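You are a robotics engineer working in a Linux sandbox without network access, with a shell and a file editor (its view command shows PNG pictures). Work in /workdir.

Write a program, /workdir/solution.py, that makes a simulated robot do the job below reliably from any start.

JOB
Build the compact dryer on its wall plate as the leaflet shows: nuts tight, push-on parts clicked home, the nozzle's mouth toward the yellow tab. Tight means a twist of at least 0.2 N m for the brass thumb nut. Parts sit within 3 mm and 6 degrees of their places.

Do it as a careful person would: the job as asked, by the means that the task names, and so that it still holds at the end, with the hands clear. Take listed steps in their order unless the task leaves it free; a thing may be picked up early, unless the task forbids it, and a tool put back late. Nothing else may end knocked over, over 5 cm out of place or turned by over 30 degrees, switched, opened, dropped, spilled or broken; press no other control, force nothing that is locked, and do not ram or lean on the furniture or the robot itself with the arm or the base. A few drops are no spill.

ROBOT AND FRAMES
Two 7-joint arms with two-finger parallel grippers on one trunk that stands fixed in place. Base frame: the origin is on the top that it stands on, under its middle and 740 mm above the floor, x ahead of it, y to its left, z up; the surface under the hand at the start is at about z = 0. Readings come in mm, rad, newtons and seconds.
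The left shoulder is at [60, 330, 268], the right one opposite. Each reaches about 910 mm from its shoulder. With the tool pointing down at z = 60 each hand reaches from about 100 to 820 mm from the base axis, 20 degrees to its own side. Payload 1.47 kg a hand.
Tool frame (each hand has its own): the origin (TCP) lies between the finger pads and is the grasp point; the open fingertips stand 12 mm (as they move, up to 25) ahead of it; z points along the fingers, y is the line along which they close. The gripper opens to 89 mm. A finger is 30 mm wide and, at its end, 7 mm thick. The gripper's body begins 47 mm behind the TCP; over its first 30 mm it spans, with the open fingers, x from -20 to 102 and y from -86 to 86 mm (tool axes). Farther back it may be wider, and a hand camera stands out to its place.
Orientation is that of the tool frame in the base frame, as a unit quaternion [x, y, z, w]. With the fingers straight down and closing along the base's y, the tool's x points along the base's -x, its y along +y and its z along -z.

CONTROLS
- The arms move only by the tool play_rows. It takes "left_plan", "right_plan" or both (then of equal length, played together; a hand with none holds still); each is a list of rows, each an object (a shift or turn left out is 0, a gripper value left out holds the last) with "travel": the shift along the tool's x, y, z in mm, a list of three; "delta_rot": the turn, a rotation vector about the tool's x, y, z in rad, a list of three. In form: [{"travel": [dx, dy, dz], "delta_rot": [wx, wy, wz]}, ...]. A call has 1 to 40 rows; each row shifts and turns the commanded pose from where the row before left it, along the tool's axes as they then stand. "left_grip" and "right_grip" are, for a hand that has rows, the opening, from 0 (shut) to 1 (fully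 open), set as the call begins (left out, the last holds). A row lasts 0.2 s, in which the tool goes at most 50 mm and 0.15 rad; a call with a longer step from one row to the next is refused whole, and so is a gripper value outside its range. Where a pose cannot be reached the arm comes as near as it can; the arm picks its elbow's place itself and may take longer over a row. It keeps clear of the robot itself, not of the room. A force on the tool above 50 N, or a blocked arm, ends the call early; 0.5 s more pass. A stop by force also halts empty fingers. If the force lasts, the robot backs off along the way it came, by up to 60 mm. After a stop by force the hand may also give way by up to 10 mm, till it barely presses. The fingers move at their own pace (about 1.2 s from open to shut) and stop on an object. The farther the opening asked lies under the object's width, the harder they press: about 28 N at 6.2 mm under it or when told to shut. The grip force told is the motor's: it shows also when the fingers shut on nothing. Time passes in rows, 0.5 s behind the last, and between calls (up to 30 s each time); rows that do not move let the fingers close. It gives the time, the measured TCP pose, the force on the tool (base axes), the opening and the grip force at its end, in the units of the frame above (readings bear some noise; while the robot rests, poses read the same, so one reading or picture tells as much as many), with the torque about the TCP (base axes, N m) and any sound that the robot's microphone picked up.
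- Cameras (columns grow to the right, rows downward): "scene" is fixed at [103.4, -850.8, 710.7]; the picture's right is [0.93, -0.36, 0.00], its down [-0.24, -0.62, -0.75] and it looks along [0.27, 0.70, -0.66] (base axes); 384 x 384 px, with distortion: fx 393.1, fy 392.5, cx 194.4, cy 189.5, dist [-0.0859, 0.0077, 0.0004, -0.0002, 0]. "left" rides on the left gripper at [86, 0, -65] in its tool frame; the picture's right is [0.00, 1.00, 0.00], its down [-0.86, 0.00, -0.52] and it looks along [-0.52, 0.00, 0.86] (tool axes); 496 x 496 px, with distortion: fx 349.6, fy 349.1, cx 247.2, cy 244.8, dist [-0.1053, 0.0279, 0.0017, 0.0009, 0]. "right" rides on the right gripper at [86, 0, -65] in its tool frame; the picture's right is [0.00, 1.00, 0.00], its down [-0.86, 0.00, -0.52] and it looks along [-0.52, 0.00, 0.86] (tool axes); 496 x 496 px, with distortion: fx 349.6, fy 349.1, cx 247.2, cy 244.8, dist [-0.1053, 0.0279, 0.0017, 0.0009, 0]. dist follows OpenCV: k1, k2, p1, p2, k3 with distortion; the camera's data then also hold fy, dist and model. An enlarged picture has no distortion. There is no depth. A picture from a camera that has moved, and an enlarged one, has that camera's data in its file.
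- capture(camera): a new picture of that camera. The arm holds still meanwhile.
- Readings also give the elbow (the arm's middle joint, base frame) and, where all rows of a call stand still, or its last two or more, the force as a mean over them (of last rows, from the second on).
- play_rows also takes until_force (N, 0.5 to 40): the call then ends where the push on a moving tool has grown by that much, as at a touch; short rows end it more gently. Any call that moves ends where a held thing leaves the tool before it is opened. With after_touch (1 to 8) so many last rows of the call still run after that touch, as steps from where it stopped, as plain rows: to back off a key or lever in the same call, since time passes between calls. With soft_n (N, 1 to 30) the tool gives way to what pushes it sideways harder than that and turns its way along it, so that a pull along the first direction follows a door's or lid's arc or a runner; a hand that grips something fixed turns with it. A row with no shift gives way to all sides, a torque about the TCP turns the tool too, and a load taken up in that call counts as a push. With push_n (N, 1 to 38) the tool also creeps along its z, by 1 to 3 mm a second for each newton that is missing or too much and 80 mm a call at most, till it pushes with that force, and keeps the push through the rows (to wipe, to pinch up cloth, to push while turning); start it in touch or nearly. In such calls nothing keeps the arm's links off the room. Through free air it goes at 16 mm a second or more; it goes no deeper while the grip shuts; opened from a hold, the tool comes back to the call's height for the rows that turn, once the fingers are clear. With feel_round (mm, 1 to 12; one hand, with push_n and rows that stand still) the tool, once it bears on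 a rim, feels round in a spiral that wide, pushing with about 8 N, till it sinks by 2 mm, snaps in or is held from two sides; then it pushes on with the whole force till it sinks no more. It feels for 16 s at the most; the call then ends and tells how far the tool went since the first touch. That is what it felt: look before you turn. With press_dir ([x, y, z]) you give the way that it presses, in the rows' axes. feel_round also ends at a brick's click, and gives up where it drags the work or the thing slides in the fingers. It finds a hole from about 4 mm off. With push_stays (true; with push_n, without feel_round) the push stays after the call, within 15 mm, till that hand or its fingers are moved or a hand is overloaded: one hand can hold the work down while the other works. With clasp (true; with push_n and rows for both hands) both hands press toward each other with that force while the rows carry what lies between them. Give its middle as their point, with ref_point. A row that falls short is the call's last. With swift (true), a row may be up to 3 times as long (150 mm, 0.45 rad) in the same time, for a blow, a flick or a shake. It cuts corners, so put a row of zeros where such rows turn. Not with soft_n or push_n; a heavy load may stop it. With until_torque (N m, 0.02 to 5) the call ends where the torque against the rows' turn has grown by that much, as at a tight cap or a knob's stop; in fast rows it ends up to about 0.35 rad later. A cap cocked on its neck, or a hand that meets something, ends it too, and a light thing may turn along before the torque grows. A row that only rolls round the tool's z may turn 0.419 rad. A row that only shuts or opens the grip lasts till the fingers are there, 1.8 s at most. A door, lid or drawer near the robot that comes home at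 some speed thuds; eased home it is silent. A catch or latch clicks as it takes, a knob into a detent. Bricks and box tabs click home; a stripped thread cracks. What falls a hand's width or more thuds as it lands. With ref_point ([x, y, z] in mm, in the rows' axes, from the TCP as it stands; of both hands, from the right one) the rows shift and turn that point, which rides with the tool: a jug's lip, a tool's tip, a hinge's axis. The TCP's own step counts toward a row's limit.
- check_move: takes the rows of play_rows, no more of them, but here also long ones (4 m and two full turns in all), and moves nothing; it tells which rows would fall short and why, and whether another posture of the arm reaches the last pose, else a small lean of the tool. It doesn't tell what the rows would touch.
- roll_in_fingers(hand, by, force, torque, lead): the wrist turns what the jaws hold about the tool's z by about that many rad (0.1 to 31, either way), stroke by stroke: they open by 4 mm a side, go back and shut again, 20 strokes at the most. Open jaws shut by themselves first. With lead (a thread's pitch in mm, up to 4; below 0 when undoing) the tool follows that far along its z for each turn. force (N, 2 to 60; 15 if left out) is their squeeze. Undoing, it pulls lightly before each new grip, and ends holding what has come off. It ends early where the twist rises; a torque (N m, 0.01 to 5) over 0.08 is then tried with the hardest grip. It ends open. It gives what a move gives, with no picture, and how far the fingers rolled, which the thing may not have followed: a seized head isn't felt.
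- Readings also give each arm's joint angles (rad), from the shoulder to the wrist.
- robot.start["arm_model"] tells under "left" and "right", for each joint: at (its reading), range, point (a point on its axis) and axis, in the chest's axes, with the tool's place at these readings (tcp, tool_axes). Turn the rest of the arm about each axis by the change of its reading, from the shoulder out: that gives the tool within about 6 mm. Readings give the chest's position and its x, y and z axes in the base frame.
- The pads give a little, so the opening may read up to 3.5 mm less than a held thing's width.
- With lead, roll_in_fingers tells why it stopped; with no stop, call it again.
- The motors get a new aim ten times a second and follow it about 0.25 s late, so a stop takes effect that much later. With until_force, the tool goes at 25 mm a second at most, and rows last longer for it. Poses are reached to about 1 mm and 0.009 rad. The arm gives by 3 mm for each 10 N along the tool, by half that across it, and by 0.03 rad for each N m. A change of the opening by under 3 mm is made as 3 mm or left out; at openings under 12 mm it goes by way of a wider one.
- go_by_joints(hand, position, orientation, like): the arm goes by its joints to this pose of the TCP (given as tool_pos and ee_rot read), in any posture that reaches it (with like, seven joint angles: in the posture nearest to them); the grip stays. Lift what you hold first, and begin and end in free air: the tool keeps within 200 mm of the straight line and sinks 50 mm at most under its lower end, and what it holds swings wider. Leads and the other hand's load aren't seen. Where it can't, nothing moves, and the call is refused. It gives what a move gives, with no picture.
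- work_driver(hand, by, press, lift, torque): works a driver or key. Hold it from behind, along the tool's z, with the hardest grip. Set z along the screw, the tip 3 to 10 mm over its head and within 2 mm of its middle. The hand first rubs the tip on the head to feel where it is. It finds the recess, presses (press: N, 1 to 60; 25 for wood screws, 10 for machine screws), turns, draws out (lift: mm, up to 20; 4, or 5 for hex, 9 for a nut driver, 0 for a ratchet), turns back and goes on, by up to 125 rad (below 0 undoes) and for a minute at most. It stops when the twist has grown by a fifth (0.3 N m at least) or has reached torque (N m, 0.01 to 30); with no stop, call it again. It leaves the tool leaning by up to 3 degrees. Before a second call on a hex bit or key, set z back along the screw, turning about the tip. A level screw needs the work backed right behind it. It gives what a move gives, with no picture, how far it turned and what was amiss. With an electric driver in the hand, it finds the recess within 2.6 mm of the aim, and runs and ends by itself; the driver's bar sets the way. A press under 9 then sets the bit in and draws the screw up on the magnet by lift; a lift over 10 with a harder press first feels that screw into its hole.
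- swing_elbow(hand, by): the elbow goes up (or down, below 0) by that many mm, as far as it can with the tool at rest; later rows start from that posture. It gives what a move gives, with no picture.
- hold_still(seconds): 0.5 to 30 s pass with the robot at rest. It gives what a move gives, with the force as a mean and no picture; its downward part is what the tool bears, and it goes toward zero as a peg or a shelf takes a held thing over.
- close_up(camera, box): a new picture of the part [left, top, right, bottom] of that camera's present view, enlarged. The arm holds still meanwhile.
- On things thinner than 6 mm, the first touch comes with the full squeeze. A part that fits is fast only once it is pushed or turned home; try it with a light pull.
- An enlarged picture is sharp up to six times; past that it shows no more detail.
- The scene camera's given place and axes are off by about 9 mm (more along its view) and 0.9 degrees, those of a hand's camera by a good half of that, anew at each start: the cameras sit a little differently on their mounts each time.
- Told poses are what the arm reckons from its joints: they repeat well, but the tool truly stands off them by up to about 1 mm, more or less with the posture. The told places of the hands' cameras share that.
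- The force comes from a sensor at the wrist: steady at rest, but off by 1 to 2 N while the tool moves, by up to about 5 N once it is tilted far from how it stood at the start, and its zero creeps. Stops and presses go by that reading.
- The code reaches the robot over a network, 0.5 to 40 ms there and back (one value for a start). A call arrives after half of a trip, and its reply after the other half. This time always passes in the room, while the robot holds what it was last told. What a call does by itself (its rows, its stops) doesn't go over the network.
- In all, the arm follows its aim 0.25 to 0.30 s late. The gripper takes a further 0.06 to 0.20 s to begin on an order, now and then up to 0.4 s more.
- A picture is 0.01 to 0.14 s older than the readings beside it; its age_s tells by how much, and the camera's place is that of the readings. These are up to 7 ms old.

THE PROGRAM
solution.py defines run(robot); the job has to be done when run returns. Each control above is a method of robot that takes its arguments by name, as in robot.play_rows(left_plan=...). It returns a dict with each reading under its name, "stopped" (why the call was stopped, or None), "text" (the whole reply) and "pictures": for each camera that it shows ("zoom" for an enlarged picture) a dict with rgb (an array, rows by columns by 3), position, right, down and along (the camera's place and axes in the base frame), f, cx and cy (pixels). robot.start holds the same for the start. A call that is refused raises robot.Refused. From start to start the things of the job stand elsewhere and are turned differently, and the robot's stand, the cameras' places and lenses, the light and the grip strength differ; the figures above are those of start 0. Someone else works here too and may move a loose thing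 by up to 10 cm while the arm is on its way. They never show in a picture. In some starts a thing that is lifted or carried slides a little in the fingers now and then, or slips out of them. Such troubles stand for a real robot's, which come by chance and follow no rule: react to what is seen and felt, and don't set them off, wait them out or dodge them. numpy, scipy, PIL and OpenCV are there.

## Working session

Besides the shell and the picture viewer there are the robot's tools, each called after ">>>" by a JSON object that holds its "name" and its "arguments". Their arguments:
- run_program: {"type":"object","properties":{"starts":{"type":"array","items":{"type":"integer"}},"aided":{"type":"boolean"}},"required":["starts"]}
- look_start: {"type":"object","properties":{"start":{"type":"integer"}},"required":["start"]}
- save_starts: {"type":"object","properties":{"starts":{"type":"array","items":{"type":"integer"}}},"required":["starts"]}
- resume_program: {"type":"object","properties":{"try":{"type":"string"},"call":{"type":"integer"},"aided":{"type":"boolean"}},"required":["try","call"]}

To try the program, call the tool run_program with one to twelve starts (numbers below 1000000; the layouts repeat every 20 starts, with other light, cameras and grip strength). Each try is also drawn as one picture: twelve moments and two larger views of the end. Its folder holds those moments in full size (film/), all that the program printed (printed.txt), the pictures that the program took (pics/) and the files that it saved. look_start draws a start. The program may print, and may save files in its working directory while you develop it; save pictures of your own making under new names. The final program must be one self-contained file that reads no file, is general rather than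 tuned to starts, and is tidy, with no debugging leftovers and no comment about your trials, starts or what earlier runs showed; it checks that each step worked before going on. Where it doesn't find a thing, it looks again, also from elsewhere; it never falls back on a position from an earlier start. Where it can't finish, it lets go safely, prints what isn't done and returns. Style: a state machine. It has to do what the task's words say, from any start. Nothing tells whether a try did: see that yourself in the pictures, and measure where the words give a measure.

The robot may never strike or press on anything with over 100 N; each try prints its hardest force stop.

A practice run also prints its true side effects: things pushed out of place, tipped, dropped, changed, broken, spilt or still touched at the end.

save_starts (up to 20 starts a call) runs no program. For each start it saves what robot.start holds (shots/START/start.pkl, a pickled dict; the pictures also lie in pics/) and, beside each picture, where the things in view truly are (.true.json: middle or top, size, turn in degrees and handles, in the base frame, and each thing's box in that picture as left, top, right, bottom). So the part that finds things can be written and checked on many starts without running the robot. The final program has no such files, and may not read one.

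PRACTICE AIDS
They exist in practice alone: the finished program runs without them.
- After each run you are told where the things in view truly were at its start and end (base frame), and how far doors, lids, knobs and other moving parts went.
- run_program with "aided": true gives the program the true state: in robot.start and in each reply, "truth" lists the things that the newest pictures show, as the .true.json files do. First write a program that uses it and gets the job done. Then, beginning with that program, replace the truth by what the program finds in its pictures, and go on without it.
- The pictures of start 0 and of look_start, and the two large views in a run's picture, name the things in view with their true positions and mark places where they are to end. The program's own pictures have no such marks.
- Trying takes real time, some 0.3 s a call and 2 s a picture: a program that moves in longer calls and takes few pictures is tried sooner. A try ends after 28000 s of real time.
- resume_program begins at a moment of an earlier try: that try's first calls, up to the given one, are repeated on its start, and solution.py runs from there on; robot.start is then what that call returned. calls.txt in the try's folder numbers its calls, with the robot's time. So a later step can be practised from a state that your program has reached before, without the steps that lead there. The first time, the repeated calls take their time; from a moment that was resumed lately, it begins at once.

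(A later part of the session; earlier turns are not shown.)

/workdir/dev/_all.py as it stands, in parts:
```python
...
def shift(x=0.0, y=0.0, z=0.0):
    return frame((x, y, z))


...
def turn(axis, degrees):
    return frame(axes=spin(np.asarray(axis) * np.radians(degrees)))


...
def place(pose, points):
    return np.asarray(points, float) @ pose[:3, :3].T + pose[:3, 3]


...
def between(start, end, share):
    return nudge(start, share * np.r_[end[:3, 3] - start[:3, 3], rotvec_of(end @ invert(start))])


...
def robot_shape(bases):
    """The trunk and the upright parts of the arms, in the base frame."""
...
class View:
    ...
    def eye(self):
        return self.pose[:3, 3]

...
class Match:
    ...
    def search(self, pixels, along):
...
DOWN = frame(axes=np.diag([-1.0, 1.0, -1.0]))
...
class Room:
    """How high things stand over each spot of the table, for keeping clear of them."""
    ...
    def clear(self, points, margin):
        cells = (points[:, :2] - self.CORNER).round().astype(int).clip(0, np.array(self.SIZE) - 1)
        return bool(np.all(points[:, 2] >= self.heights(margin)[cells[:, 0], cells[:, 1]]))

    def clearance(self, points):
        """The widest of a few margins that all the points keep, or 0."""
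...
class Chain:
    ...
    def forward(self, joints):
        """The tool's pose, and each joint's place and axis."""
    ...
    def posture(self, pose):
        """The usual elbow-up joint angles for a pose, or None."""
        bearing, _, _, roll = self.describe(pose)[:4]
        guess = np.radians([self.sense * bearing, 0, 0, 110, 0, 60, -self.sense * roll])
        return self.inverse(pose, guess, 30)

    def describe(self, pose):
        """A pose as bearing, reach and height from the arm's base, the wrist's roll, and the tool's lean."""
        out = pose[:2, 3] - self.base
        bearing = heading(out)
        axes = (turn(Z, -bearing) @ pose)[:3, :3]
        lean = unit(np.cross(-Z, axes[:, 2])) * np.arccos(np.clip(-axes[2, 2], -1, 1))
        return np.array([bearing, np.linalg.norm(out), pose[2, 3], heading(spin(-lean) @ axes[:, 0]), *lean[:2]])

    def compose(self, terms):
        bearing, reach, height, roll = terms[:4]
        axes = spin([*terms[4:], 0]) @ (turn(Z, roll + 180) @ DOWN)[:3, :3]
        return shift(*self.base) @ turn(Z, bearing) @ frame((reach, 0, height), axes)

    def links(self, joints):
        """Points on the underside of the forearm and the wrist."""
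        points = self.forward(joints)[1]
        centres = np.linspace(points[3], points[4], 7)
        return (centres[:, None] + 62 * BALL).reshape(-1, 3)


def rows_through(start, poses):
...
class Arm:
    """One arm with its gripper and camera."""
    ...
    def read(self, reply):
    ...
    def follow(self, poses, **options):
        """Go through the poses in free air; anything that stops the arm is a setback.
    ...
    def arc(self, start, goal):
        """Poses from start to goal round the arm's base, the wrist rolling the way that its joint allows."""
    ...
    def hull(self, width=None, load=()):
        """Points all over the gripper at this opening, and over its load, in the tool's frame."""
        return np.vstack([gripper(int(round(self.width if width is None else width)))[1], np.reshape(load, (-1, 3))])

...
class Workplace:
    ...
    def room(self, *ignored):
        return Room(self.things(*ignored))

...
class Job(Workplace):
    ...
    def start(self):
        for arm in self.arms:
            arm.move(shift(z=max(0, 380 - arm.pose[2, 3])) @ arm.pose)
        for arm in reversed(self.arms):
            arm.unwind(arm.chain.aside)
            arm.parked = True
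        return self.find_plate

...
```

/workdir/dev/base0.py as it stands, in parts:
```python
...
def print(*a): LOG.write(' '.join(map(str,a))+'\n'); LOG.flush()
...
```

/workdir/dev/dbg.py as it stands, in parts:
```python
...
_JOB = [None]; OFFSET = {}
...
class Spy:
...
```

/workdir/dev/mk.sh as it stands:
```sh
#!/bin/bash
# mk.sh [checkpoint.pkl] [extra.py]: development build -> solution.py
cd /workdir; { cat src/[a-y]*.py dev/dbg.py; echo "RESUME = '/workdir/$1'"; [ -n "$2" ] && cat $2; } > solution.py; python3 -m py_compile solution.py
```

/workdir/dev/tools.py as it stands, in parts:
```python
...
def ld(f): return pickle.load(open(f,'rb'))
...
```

```bash
cd /workdir; cat > dev/x.py <<'EOF'
def run(robot):
    robot = Spy(robot); job = Job(robot); _JOB[0] = job; job.start()
    rng = np.random.default_rng(1); out = []
    arm = job.arms[1]; ch = arm.chain
    arm.follow(arm.arc(arm.aim, ch.compose([10, 400, 250, 0, 0, 0])))
    for i in range(420):
        for _ in range(1000):
            c, r0, r1 = [((60, 330), 110, 260), ((0, 0), 70, 190), ((60, -330), 90, 240)][i % 3]
            a = np.radians(rng.uniform(-80, 80) if i % 3 else rng.uniform(-100, 40)); r = rng.uniform(r0, r1)
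            p = np.r_[c[0] + r * np.cos(a), c[1] + r * np.sin(a), rng.choice([30, 30, 60, 100, 130])]
            lean = rng.choice([0, 0, 0, 20, -20, 35, -35, 55])
            P = shift(*p) @ turn(Z, rng.uniform(0, 360)) @ DOWN @ turn(Y, lean)
            if abs(ch.describe(P)[3]) < 160 and ch.posture(P) is not None and place(P, arm.hull(60))[:, 2].min() > 2: break
        d = ch.describe(P); mid = d.copy(); mid[0] = np.clip(d[0], -30, 45); mid[1] = max(d[1], 330); mid[2] = 130
        M = ch.compose(mid); leg = arm.arc(arm.pose, M); leg = leg[::-1][::len(leg) // 8 + 1][::-1]
        t = robot.check_move(right_plan=rows_through(arm.pose, leg + [between(M, P, .5), P]))["text"]
        out.append((P, len(leg) + 2, t))
    pickle.dump(out, open("probe.pkl", "wb"))
EOF
dev/mk.sh "" dev/x.py
```

```text
(no output)
```

>>> {"name": "run_program", "arguments": {"starts": [0]}}

```text
start 0: the program ran to its end; ended at 33 s after 426 calls; force stops 0; side effects: none; picture: runs/019_start0/film.png
truly, at the start (base frame, mm): white capacitor middle [221.0, 101.0, 26.0], turned 28.0 degrees; fan motor middle [200.0, -96.0, 27.0], turned -135.0 degrees; black fan housing middle [416.0, -354.0, 30.0], turned -86.0 degrees; blue timer middle [449.0, -188.0, 14.0], turned -110.0 degrees; green terminal block middle [269.0, -299.0, 8.0], turned -158.0 degrees; red fuse carrier middle [319.0, 163.0, 7.0], turned 101.0 degrees; orange fan middle [261.0, -195.0, 11.0], turned 77.0 degrees; brass thumb nut middle [160.0, -446.0, 10.0], turned -14.0 degrees; brass thumb nut middle [175.0, -337.0, 10.0], turned -63.0 degrees; yellow air filter middle [346.0, -515.0, 9.0], turned 54.0 degrees; brown heater middle [451.0, 200.0, 20.0], turned 18.0 degrees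; white dryer cover middle [487.0, 377.0, 56.0], turned -75.0 degrees; air nozzle middle [214.0, 234.0, 21.0], turned 109.0 degrees; dryer wall plate middle [357.0, -10.0, 41.0], turned -90.0 degrees; dryer leaflet middle [633.0, -41.0, 133.0], turned -88.0 degrees
truly, at the end (base frame, mm): white capacitor middle [221.0, 101.0, 26.0], turned 28.0 degrees; fan motor middle [200.0, -96.0, 27.0], turned -135.0 degrees; black fan housing middle [416.0, -354.0, 30.0], turned -86.0 degrees; blue timer middle [449.0, -188.0, 14.0], turned -110.0 degrees; green terminal block middle [269.0, -299.0, 8.0], turned -158.0 degrees; red fuse carrier middle [319.0, 163.0, 7.0], turned 101.0 degrees; orange fan middle [261.0, -195.0, 11.0], turned 77.0 degrees; brass thumb nut middle [160.0, -446.0, 10.0], turned -14.0 degrees; brass thumb nut middle [175.0, -337.0, 10.0], turned -63.0 degrees; yellow air filter middle [346.0, -515.0, 9.0], turned 54.0 degrees; brown heater middle [451.0, 200.0, 20.0], turned 18.0 degrees; white dryer cover middle [487.0, 377.0, 56.0], turned -75.0 degrees; air nozzle middle [214.0, 234.0, 21.0], turned 109.0 degrees; dryer leaflet middle [633.0, -41.0, 133.0], turned -88.0 degrees; dryer wall plate middle [357.0, -10.0, 41.0], turned -90.0 degrees; white valve head middle [415.0, 640.0, 26.0], turned -90.0 degrees
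```

```bash
cd /workdir; cat > dev/t_probe.py <<'EOF'
exec(open('/workdir/dev/data.py').read())
import re,collections
D=ld('/workdir/runs/019_start0/probe.pkl'); st=ld('/workdir/shots/0/start.pkl')
class R: start=st
arm=Arm(R,'right'); body=robot_shape([(60,330),(60,-330)]); room=Room([(body,np.eye(4))])
rows=[]
for i,(P,n,t) in enumerate(D):
    m=re.search(r'short: row ([\d, ]+) \(row (\d+): ([^;]*);',t); bad=[int(x) for x in m.group(1).split(',')] if m else []
    why=m.group(3) if m else ''
    j=arm.chain.posture(P); pts=arm.chain.forward(j)[1]; c=np.array([(60,330),(0,0),(60,-330)][i%3])
    ax=place(P,[(0,0,-z) for z in (0,100,200,280)]); d=np.linalg.norm(ax[:,:2]-c,axis=1); dw=np.linalg.norm(pts[4:6,:2]-c,axis=1); dc=np.linalg.norm(place(P,(90,0,-85))[:2]-c)
    mine=room.clearance(place(P,arm.hull(60))), room.clear(arm.chain.links(j),12)
    rows.append((i%3,n in bad,bool(bad),why,P[2,3],d,dw,dc,mine,P[:3,3]))
print(collections.Counter((r[0],r[1],r[3]) for r in rows))
for k in range(3):
    print('---',k)
    R_=[r for r in rows if r[0]==k]
    print('mine ok & robot bad',sum(r[1] and r[8][0]>0 and r[8][1] for r in R_),'mine bad & robot ok',sum(not r[1] and not(r[8][0]>0 and r[8][1]) for r in R_),'both ok',sum(not r[1] and r[8][0]>0 and r[8][1] for r in R_))
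    for r in sorted([r for r in R_ if r[1] and r[8][0]>0 and r[8][1]],key=lambda r:-min(r[5].min(),r[6].min()))[:14]: print('BAD',r[9].round(),r[5].round(),r[6].round(),round(r[7]),r[8],r[3][-22:])
    for r in sorted([r for r in R_ if not r[1]],key=lambda r:min(r[5].min(),r[6].min()))[:10]: print('ok ',r[9].round(),r[5].round(),r[6].round(),round(r[7]),r[8])
print(arm.chain.points, arm.chain.axes, arm.chain.tool[:3,3])
EOF
python3 dev/t_probe.py
```

```text
Counter({(2, False, ''): 132, (1, False, ''): 108, (0, False, ''): 74, (0, True, 'the arm would meet the other arm'): 54, (1, True, "the arm would meet the robot's body"): 26, (2, True, "the arm would meet the robot's body"): 8, (0, True, "the arm would meet the robot's body"): 7, (1, True, 'the arm would meet the other arm'): 6, (0, True, 'the arm is stretched'): 3, (0, False, 'the arm is stretched'): 2})
--- 0
mine ok & robot bad 26 mine bad & robot ok 12 both ok 64
BAD [180. 198. 130.] [179. 179. 179. 179.] [231. 231.] 144 (20, True) uld meet the other arm
BAD [107. 168. 130.] [169. 169. 169. 169.] [241. 241.] 86 (2, True) uld meet the other arm
BAD [217. 276. 130.] [166. 166. 166. 166.] [188. 188.] 249 (20, True) uld meet the other arm
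BAD [127. 142. 130.] [199. 181. 167. 160.] [210. 210.] 159 (20, True) uld meet the other arm
BAD [235. 373.  60.] [180. 180. 180. 180.] [159. 159.] 200 (20, True) the arm is stretched
BAD [173. 223. 130.] [156. 156. 156. 156.] [207. 207.] 232 (20, True) uld meet the other arm
BAD [163. 219.  60.] [151. 151. 151. 151.] [206. 206.] 93 (12, True) uld meet the other arm
BAD [ 77. 181.  60.] [150. 150. 150. 150.] [226. 226.] 104 (20, True) uld meet the other arm
BAD [140. 203.  30.] [150. 150. 150. 150.] [213. 213.] 217 (20, True) uld meet the other arm
BAD [215. 353.  30.] [157. 157. 157. 157.] [147. 147.] 217 (20, True) uld meet the other arm
BAD [219. 296.  30.] [162. 144. 147. 165.] [227. 227.] 150 (12, True) uld meet the other arm
BAD [202. 321.  30.] [143. 143. 143. 143.] [151. 151.] 221 (20, True) uld meet the other arm
BAD [183. 259. 100.] [142. 142. 142. 142.] [181. 181.] 197 (12, True) uld meet the other arm
BAD [281. 280.  30.] [227. 194. 162. 138.] [165. 165.] 122 (20, True) uld meet the other arm
ok  [122. 233.  30.] [115. 190. 269. 333.] [349. 349.] 131 (12, False)
ok  [193. 322. 100.] [133. 158. 197. 233.] [204. 204.] 202 (12, True)
ok  [119. 210.  30.] [134. 190. 260. 320.] [288. 288.] 144 (20, True)
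ok  [ 47. 193.  30.] [138. 174. 220. 260.] [252. 252.] 127 (20, False)
ok  [ 62. 104.  30.] [226. 169. 138. 146.] [162. 162.] 212 (12, True)
ok  [270. 456.  30.] [245. 199. 160. 139.] [168. 168.] 267 (20, True)
ok  [198. 308.  60.] [140. 196. 253. 298.] [260. 260.] 116 (20, True)
ok  [ 86. 189. 130.] [144. 168. 206. 242.] [263. 263.] 212 (20, False)
ok  [ 75. 181.  30.] [149. 170. 195. 216.] [260. 260.] 231 (20, False)
ok  [164. 220.  30.] [151. 233. 314. 380.] [323. 323.] 169 (20, True)
--- 1
mine ok & robot bad 0 mine bad & robot ok 66 both ok 42
ok  [130.  52. 100.] [140. 100.  85.  98.] [36. 36.] 86 (0, False)
ok  [ 94. 119.  30.] [152.  97.  49.  38.] [100. 100.] 176 (0, True)
ok  [ 51. 121.  30.] [131.  97.  65.  41.] [65. 65.] 186 (0, False)
ok  [ 76. 109. 100.] [133. 100.  68.  44.] [82. 82.] 188 (0, True)
ok  [103. 117. 100.] [156. 128. 122. 136.] [55. 55.] 173 (2, False)
ok  [ 24. 129.  30.] [132. 132. 132. 132.] [61. 61.] 221 (12, False)
ok  [ 42. 120.  60.] [127. 127. 127. 127.] [63. 63.] 103 (4, False)
ok  [64. 83. 60.] [105. 105. 105. 105.] [63. 63.] 195 (0, False)
ok  [127.  49. 100.] [136. 109.  86.  75.] [68. 68.] 186 (7, False)
ok  [ 68. -20. 100.] [71. 71. 71. 71.] [117. 117.] 160 (0, True)
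--- 2
mine ok & robot bad 0 mine bad & robot ok 103 both ok 29
ok  [ 111. -252.  130.] [ 93. 127. 161. 188.] [105. 105.] 206 (4, False)
ok  [ 153. -317.  130.] [ 94. 151. 209. 254.] [173. 173.] 216 (12, False)
ok  [ 113. -408.  130.] [ 94. 151. 209. 255.] [173. 173.] 217 (12, False)
ok  [ 149. -266.  100.] [109. 164. 220. 265.] [184. 184.] 227 (12, False)
ok  [ 229. -408.  130.] [186. 186. 186. 186.] [110. 110.] 221 (20, False)
ok  [ 150. -493.  130.] [186. 186. 186. 186.] [110. 110.] 144 (20, False)
ok  [ 116. -235.   30.] [110. 168. 225. 271.] [189. 189.] 233 (20, False)
ok  [ 254. -362.  130.] [197. 197. 197. 197.] [121. 121.] 215 (20, False)
ok  [ 234. -236.  130.] [197. 197. 197. 197.] [121. 121.] 232 (20, False)
ok  [ 168. -496.  130.] [198. 198. 198. 198.] [121. 121.] 238 (20, False)
[[  60.  -329.9  268. ]
 [  60.  -329.9  268. ]
 [  17.  -218.7  535.7]
 [  64.1 -236.4  550.6]
 [ 373.9 -398.1  515.9]
 [ 373.9 -398.1  515.9]
 [ 438.8 -437.8  419. ]] [[ 0.    0.    1.  ]
 [ 0.93  0.36  0.  ]
 [-0.15  0.38  0.91]
 [ 0.42  0.86 -0.29]
 [ 0.81 -0.5  -0.31]
 [ 0.52  0.85 -0.  ]
 [ 0.   -0.   -1.  ]] [ 438.8 -437.9  269.2]
```

```bash
cd /workdir && wc -l src/*.py && ls dev runs | head -80
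```

```text
  207 src/a_geometry.py
  230 src/b_things.py
  147 src/c_vision.py
  191 src/d_search.py
  305 src/e_arm.py
  124 src/f_parts.py
  128 src/g_plan.py
  569 src/h_job.py
 1901 total
dev:
_all.py
base0.py
cal.pkl
cal0.pkl
calviews.pkl
data.py
dbg.py
id.pkl
lg.sh
m_cal.py
m_cal2.py
m_cal3.py
m_col.py
m_cover.py
m_cover2.py
m_f.py
m_fan.py
m_hn.py
m_id.py
m_lab.py
m_parts.py
m_plate.py
m_plate2.py
m_plate3.py
mk.sh
mont.py
mountL0.pkl
src_v1
t_plan.py
t_probe.py
t_survey.py
t_track.py
tools.py
x.py

runs:
002_start1
003_start0
004_start0
005_start0
006_start0
007_start0
008_start0
008_start1
009_start0
010_start20
010_start21
010_start22
010_start23
010_start24
010_start25
010_start26
010_start27
010_start28
010_start29
011_start0
012_start0
013_start0
014_start0
015_start0
016_start0
017_start0
018_start0
019_start0
```

```bash
cd /workdir && cat src/a_geometry.py src/b_things.py
```

```text
import functools
import itertools

import cv2
import numpy as np
from scipy import ndimage
from scipy.spatial import ConvexHull
from scipy.spatial.transform import Rotation

# ---------------------------------------------------------------------------
# Poses: 4 x 4 matrices, lengths in mm, angles in degrees unless named rad
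# ---------------------------------------------------------------------------

X, Y, Z = np.eye(3)


def frame(position=(0, 0, 0), axes=None):
    pose = np.eye(4)
    pose[:3, 3] = position
    if axes is not None:
        pose[:3, :3] = axes
    return pose


def shift(x=0.0, y=0.0, z=0.0):
    return frame((x, y, z))


def spin(rotvec):
    return cv2.Rodrigues(np.asarray(rotvec, float))[0]


def turn(axis, degrees):
    return frame(axes=spin(np.asarray(axis) * np.radians(degrees)))


def rotvec_of(axes):
    return Rotation.from_matrix(axes[:3, :3]).as_rotvec()


def invert(pose):
    return frame(-pose[:3, :3].T @ pose[:3, 3], pose[:3, :3].T)


def place(pose, points):
    return np.asarray(points, float) @ pose[:3, :3].T + pose[:3, 3]


def nudge(pose, step):
    """The pose shifted by step[:3] and turned about its own origin by step[3:] (rad), in the outer axes."""
    return frame(pose[:3, 3] + step[:3], spin(step[3:]) @ pose[:3, :3])


def between(start, end, share):
    return nudge(start, share * np.r_[end[:3, 3] - start[:3, 3], rotvec_of(end @ invert(start))])


def gap(a, b):
    """Distance (mm) and angle (degrees) between two poses."""
    return np.linalg.norm(a[:3, 3] - b[:3, 3]), np.degrees(np.linalg.norm(rotvec_of(a @ invert(b))))


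def heading(vector):
    return np.degrees(np.arctan2(vector[1], vector[0]))


def wrap(degrees):
    return (degrees + 180) % 360 - 180


def unit(vectors):
    return vectors / np.maximum(np.linalg.norm(vectors, axis=-1, keepdims=True), 1e-9)


def circle(radius, z, at=(0, 0), count=24):
    angles = np.arange(count) * 2 * np.pi / count
    return np.c_[at[0] + radius * np.cos(angles), at[1] + radius * np.sin(angles), np.full(count, float(z))]


def rectangle(length, width, z, at=(0, 0)):
    return np.array([[at[0] + i * length / 2, at[1] + j * width / 2, z]
                     for i, j in ((-1, -1), (1, -1), (1, 1), (-1, 1))], float)


def brick(xs, ys, zs):
    return np.array(list(itertools.product(xs, ys, zs)), float)


class Solid:
    """A convex body, given by its corners, with a convex hole if it has one."""

    SKIN = 0.2

    def __init__(self, corners, hole=None):
        self.corners, self.hole_corners = np.asarray(corners, float), hole
        self.planes = self.planes_of(self.corners)
        self.hole = None if hole is None else self.planes_of(hole)

    def moved(self, pose):
        return Solid(place(pose, self.corners), None if self.hole is None else place(pose, self.hole_corners))

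    @staticmethod
    def planes_of(corners):
        return np.unique(ConvexHull(corners).equations.round(5), axis=0)

    @staticmethod
    def passage(planes, points, rays, skin):
        """Where each ray enters and leaves the body, as shares of its length."""
        height = points @ planes[:, :3].T + planes[:, 3] + skin
        slope = rays @ planes[:, :3].T
        slope[np.abs(slope) < 1e-9] = 1e-9
        crossing = -height / slope
        return np.where(slope < 0, crossing, 0).max(1).clip(0), np.where(slope > 0, crossing, 1).min(1)

    def hides(self, points, eye):
        enter, leave = self.passage(self.planes, points, eye - points, self.SKIN)
        hidden = enter < leave
        if self.hole is not None:
            hole_enter, hole_leave = self.passage(self.hole, points, eye - points, -self.SKIN)
            hidden &= (hole_enter > enter) | (hole_leave < leave)
        return hidden


class Shape:
    """What a thing looks like (its edges and round walls) and the room it takes (its solids)."""

    def __init__(self, spacing=2.0):
        self.spacing = spacing
        self.points = np.zeros((0, 3))
        self.tangents = np.zeros((0, 3))
        self.walls = np.zeros((0, 5))
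        self.solids = []

    def count(self, length):
        return max(2, int(round(length / self.spacing)))

    def add(self, points, tangents):
        self.points = np.vstack([self.points, points])
        self.tangents = np.vstack([self.tangents, np.broadcast_to(tangents, points.shape)])

    def line(self, start, end):
        start, end = np.asarray(start, float), np.asarray(end, float)
        count = self.count(np.linalg.norm(end - start))
        self.add(start + np.outer((np.arange(count) + 0.5) / count, end - start), unit(end - start))

    def loop(self, corners):
        for start, end in zip(corners, np.roll(corners, -1, axis=0)):
            self.line(start, end)

    def ring(self, radius, z, at=(0, 0)):
        points = circle(radius, z, at, max(12, self.count(2 * np.pi * radius)))
        self.add(points, np.cross(Z, unit(points - (*at, z))))

    def lathe(self, profile, at=(0, 0), bore=None, rings=None):
        """A round body from its outline of (radius, z); rings picks the corners of it that show as edges."""
        for index in range(len(profile)) if rings is None else rings:
            self.ring(*profile[index], at)
        for (r0, z0), (r1, z1) in zip(profile, profile[1:]):
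            if z1 - z0 > 3.5:
                count = self.count(z1 - z0)
                share = (np.arange(count) + 0.5) / count
                self.walls = np.vstack([self.walls, np.c_[np.tile(at, (count, 1)), r0 + (r1 - r0) * share,
                                                          z0 + (z1 - z0) * share,
                                                          np.full(count, (r1 - r0) / (z1 - z0))]])
        hole = bore and np.vstack([circle(bore * 1.01, z, at) for z in (profile[0][1] - 1, profile[-1][1] + 1)])
        self.solids.append(Solid(np.vstack([circle(r, z, at) for r, z in profile]), hole))

    def prism(self, layers, hole=None):
        """A body with flat faces from its horizontal sections, lowest first."""
        for layer in layers:
            self.loop(layer)
        for lower, upper in zip(layers, layers[1:]):
            if upper[0, 2] - lower[0, 2] > 5:
                for start, end in zip(lower, upper):
                    self.line(start, end)
        self.solids.append(Solid(np.vstack(layers), hole))

    def include(self, other, pose):
        """Take in another shape that stands upright at this pose."""
        self.add(place(pose, other.points), other.tangents @ pose[:3, :3].T)
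        centres = place(pose, other.walls[:, [0, 1, 3]])
        self.walls = np.vstack([self.walls, np.c_[centres[:, :2], other.walls[:, 2], centres[:, 2], other.walls[:, 4]]])
        self.solids += [solid.moved(pose) for solid in other.solids]

    def corners(self):
        return np.vstack([solid.corners for solid in self.solids])

    def edges(self, eye):
        """Edge points and their directions for an eye at this place: sharp edges and the outlines of walls."""
        points, tangents = [self.points], [self.tangents]
        centre, (radius, z, slope) = self.walls[:, :2], self.walls[:, 2:].T
        toward = eye[:2] - centre
        cosine = (radius + slope * (eye[2] - z)) / np.maximum(np.linalg.norm(toward, axis=1), 1e-6)
        shows = np.abs(cosine) < 0.95
        for side in (-1, 1):
            angle = np.arctan2(toward[:, 1], toward[:, 0]) + side * np.arccos(cosine.clip(-1, 1))
            out = np.c_[np.cos(angle), np.sin(angle)]
            points.append(np.c_[centre + radius[:, None] * out, z][shows])
            tangents.append(unit(np.c_[slope[:, None] * out, np.ones(len(z))])[shows])
        return np.vstack(points), np.vstack(tangents)

    def hides(self, points, eye):
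        hidden = np.zeros(len(points), bool)
        for solid in self.solids:
            hidden[~hidden] = solid.hides(points[~hidden], eye)
        return hidden


# ---------------------------------------------------------------------------
# The things. Each has its origin under its middle, z up, and x away from the yellow tab once it is fitted.
# ---------------------------------------------------------------------------

PLATE_TOP = 4.0
STUDS = ((36, -32), (36, 76))
POST_TOP, STUD_TOP = 66.6, 82.0


def plate_shape():
    shape = Shape(3.0)
    shape.prism([rectangle(184, 204, z) for z in (0, PLATE_TOP)])
    shape.prism([rectangle(16, 60, z, (-100, 0)) for z in (0, PLATE_TOP - 0.4)])
    for at, outer, inner, top in (((-48, 0), 24.5, 21, 18), ((36, 22), 26.9, 24, 19.9), ((-12, -66), 17, 14.2, 21.9)):
        shape.lathe([(outer, PLATE_TOP), (outer, top)], at, bore=inner)
        shape.ring(inner, PLATE_TOP, at)
        shape.ring(inner + 0.6, top - 0.6, at)
    for at, length, width, top in (((48, -68), 43, 35, 16), ((-60, -60), 23, 39, 14), ((-50, 62), 33, 21, 16)):
        hole = [rectangle(length - 5.8, width - 5.8, z, at) for z in (PLATE_TOP, top + 1)]
        shape.prism([rectangle(length, width, z, at) for z in (PLATE_TOP, top)], np.vstack(hole))
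        shape.loop(hole[0])
    for at in STUDS:
        shape.lathe([(6, PLATE_TOP), (6, POST_TOP)], at)
        shape.lathe([(3, POST_TOP), (3, STUD_TOP - 1), (2, STUD_TOP)], at, rings=[2])
    for side in (-1, 1):
        shape.solids.append(Solid(brick((80 * side, 84 * side), (-39, 51), (PLATE_TOP, 18))))
        shape.solids.append(Solid(brick((-29, 15), (90 * side, 94 * side), (PLATE_TOP, 18))))
    return shape


def block_shape(length, width, height):
    shape = Shape(1.5)
    shape.prism([rectangle(length - 2.4, width - 2.4, 0), rectangle(length, width, 2), rectangle(length, width, height)])
    return shape


def panel(x, ys, zs):
    return np.array([[x, ys[i], zs[j]] for i, j in ((0, 0), (1, 0), (1, 1), (0, 1))], float)


def fuse_shape():
    shape = block_shape(26, 14, 32)
    shape.loop(rectangle(18, 6.2, 32.1))
    return shape


def terminal_shape():
    shape = block_shape(16, 32, 28)
    for y in (-10, 0, 10):
        shape.ring(3.1, 28.1, (0, y))
    return shape


def timer_shape():
    shape = block_shape(36, 28, 42)
    shape.ring(8, 42.1)
    for x in (-18.1, 18.1):
        shape.loop(panel(x, (-12, 12), (20, 36)))
    return shape


def motor_shape():
    shape = Shape(1.5)
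    shape.lathe([(21.5, 0), (23, 1.5), (23, 34.4), (21.5, 35.9)], rings=[1, 2, 3])
    shape.lathe([(6, 35.9), (6, 37.2)], rings=[1])
    shape.lathe([(3, 37.2), (3, 52), (2, 53)], rings=[2])
    for radius, z in ((23, 17.5), (23, 29.5), (18.8, 35.9), (11.1, 35.9)):
        shape.ring(radius, z)
    return shape


def capacitor_shape():
    shape = Shape(1.5)
    shape.lathe([(12.4, 0), (13.5, 1.1), (13.5, 50.9), (12.4, 52)], rings=[1, 2])
    for radius, z in ((13.5, 42), (13.5, 47.9), (10.8, 52.1)):
        shape.ring(radius, z)
    return shape


def fan_shape():
    shape = Shape(1.5)
    shape.lathe([(28, 0), (28, 21.6)], bore=22.4)
    shape.lathe([(8, 2), (8, 15.6)], rings=[1])
    shape.lathe([(27.5, 0), (27.5, 2.2)], rings=[])
    for radius, z in ((22.4, 21.6), (28, 2.2), (28, 20.2), (3.35, 15.6)):
        shape.ring(radius, z)
    return shape


def housing_shape():
    shape = Shape(1.8)
    shape.lathe([(34.45, 0), (34.45, 44.4), (33, 45.8)], rings=[0, 1])
    shape.lathe([(20.5, 46), (20.5, 58.8), (19.5, 59.8)], bore=17, rings=[0, 1])
    shape.ring(17.05, 59.8)
    shape.prism([rectangle(28, 29.7, z, (-43, -17.1)) for z in (1, 32.4)])
    for side in (-1, 1):
        shape.lathe([(9.5, 42.3), (9.5, 45.7)], (0, 54 * side), bore=4.1)
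        shape.solids.append(Solid(brick((-8, 8), (30 * side, 49 * side), (42.3, 45.9))))
        for z in (42.3, 45.8):
            shape.ring(4.1, z, (0, 54 * side))
            for x in (-8, 8):
                shape.line((x, 35 * side, z), (x, 48 * side, z))
    return shape


def nut_shape():
    shape = Shape(1.0)
    shape.lathe([(7.6, 0), (7.6, 8.9)], rings=[0])
    shape.lathe([(12.4, 8.9), (12.4, 18.8), (11.5, 19.8)], rings=[0, 2])
    shape.ring(3.4, 19.8)
    return shape


def heater_shape():
    shape = Shape(1.5)
    shape.lathe([(18.4, 0), (20, 1.6), (20, 78)], rings=[1, 2])
    shape.ring(20, 16)
    shape.ring(17, 78)
    return shape


def filter_shape():
    shape = Shape(1.5)
    shape.lathe([(26.45, 0), (26.45, 18)])
    for radius in (5, 10, 15, 20):
        shape.ring(radius, 18)
    return shape


COVER_TOP = 96.3
COLLAR, BEZEL = (-48, 0), (-48, 56.7)


def cover_shape():
    shape = Shape(3.0)
    corners = [np.vstack([circle(radius, z, corner[:2], 12) for corner in rectangle(159, 179, 0)])
               for radius, z in ((8, 0), (8, COVER_TOP - 4), (5.5, COVER_TOP - 0.5))]
    shape.solids.append(Solid(np.vstack(corners)))
    for z, inset in ((0, 0), (COVER_TOP - 2.6, 0.65)):
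        for side in (-1, 1):
            shape.line((side * (87.5 - inset), -86, z), (side * (87.5 - inset), 86, z))
            shape.line((-76, side * (97.5 - inset), z), (76, side * (97.5 - inset), z))
    for slot in range(7):
        outline = rectangle(2.8, 65.7, COVER_TOP - 0.25, (15.3 + 7 * slot, 22.1))
        for side, shape.spacing in enumerate((0.6, 5.0, 0.6, 5.0)):
            shape.line(outline[side - 4], outline[side - 3])
    shape.spacing = 1.2
    shape.lathe([(22.95, COVER_TOP), (22.95, 110.5), (21.8, 111.8)], COLLAR, bore=18.7, rings=[0, 1])
    shape.lathe([(15.25, COVER_TOP), (15.25, 105.7)], BEZEL, bore=10.5, rings=[1])
    for radius, z, at in ((18.7, 111.8, COLLAR), (18.6, 96.4, COLLAR), (11.75, 105.7, BEZEL), (10.25, 104.1, BEZEL)):
        shape.ring(radius, z, at)
    return shape


def button_shape():
    shape = Shape(1.0)
    shape.lathe([(9.5, 0), (9.5, 7.9)], rings=[0])
    shape.lathe([(14, 7.9), (14, 16.4), (12, 18.4)])
    return shape


def nozzle_shape():
    shape = Shape(1.5)
    shape.lathe([(27.05, 0), (27.05, 17.4), (26.9, 26), (23, 36.8), (12, 41), (1, 42)], rings=[0, 1, 3])
    shape.solids.append(Solid(brick((-37, -10), (-17.2, 17.2), (20, 35.7))))
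    shape.spacing = 1.0
    shape.line((-36.4, -15, 36), (-36.4, 15, 36))
    for side in (-1, 1):
        shape.line((-35, 17.15 * side, 36), (-17, 17.15 * side, 36))
    shape.spacing = 2.0
    for y in range(-12, 13, 6):
        shape.loop(panel(-37.3, (y - 2.1, y + 2.1), (21.7, 34.9)))
    return shape


def leaflet_shape():
    """The leaflet on its stand, with the origin at the middle of its foot."""
    shape = Shape(8.0)
    shape.loop(np.array([[0, -210, 0], [0, 210, 0], [153, 210, 265], [153, -210, 265]], float))
    for x in range(0, 150, 10):
        shape.solids.append(Solid(brick((x + 3, 195), (-210, 210), (0, min(1.73 * (x + 3), 265)))))
    return shape


def robot_shape(bases):
    """The trunk and the upright parts of the arms, in the base frame."""
    shape = Shape()
    shape.solids += [Solid(np.vstack([circle(54, z) for z in (0, 100)])), Solid(brick((-60, 68), (-48, 48), (100, 140))),
                     Solid(brick((-60, 20), (-25, 25), (140, 300)))]
    for base in bases:
        shape.solids += [Solid(np.vstack([circle(66, z, base) for z in (0, 14)])),
                         Solid(np.vstack([circle(58, z, base) for z in (0, 400)]))]
    return shape


def fingertip(width):
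    """How far the fingertips stand ahead of the tool's origin at this opening."""
    return np.interp(width, (0, 22, 44.5, 66.3, 88.7), (24.5, 25.2, 23.4, 19.4, 12.2))


def gripper_shape(width):
    """The gripper with its camera, in the tool's frame."""
    shape, tip, pad = Shape(), fingertip(width), width / 2
    for side in (-1, 1):
        link = [(pad + 3, tip - 42), (pad + 19, tip - 42), (pad + 49, tip - 66), (pad + 44, tip - 84), (20, -90)]
        shape.solids += [Solid(brick((-15, 15), (side * pad, side * (pad + 7.5)), (tip - 11, tip))),
                         Solid(brick((-15, 15), (side * pad, side * (pad + 15)), (tip - 48, tip - 11))),
                         Solid([(x, side * y, z) for x in (-10, 10) for y, z in link])]
    camera = [(109, -85), (98, -67), (72, -83), (84, -101)]
    shape.solids += [Solid(np.vstack([rectangle(40, 104, -46), rectangle(76, 104, -145)])),
                     Solid(np.vstack([circle(40, z, count=10) for z in (-145, -290)])),
                     Solid(brick((-12, 12), (-57, 57), (-180, -152))),
                     Solid(brick((-60, -30), (-18, 18), (-122, -81))),
                     Solid([(x, y, z) for y in (-16, 16) for x, z in camera]),
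                     Solid([(x, y, z) for y in (-6, 6) for x, z in ((80, -88), (80, -102), (35, -112), (35, -130))])]
    return shape


def skin(shape, spacing):
    """Points all over the shape's solids, about that far apart."""
    points = []
    for solid in shape.solids:
        for a, b, c in solid.corners[ConvexHull(solid.corners).simplices]:
            steps = int(max(np.linalg.norm(a - b), np.linalg.norm(b - c), np.linalg.norm(c - a)) / spacing) + 1
            shares = np.array([(i, j, steps - i - j) for i in range(steps + 1) for j in range(steps + 1 - i)]) / steps
            points.append(shares @ (a, b, c))
    points = np.vstack(points)
    return np.vstack([shape.corners(), points[np.unique((points / spacing).round(), axis=0, return_index=True)[1]]])
```

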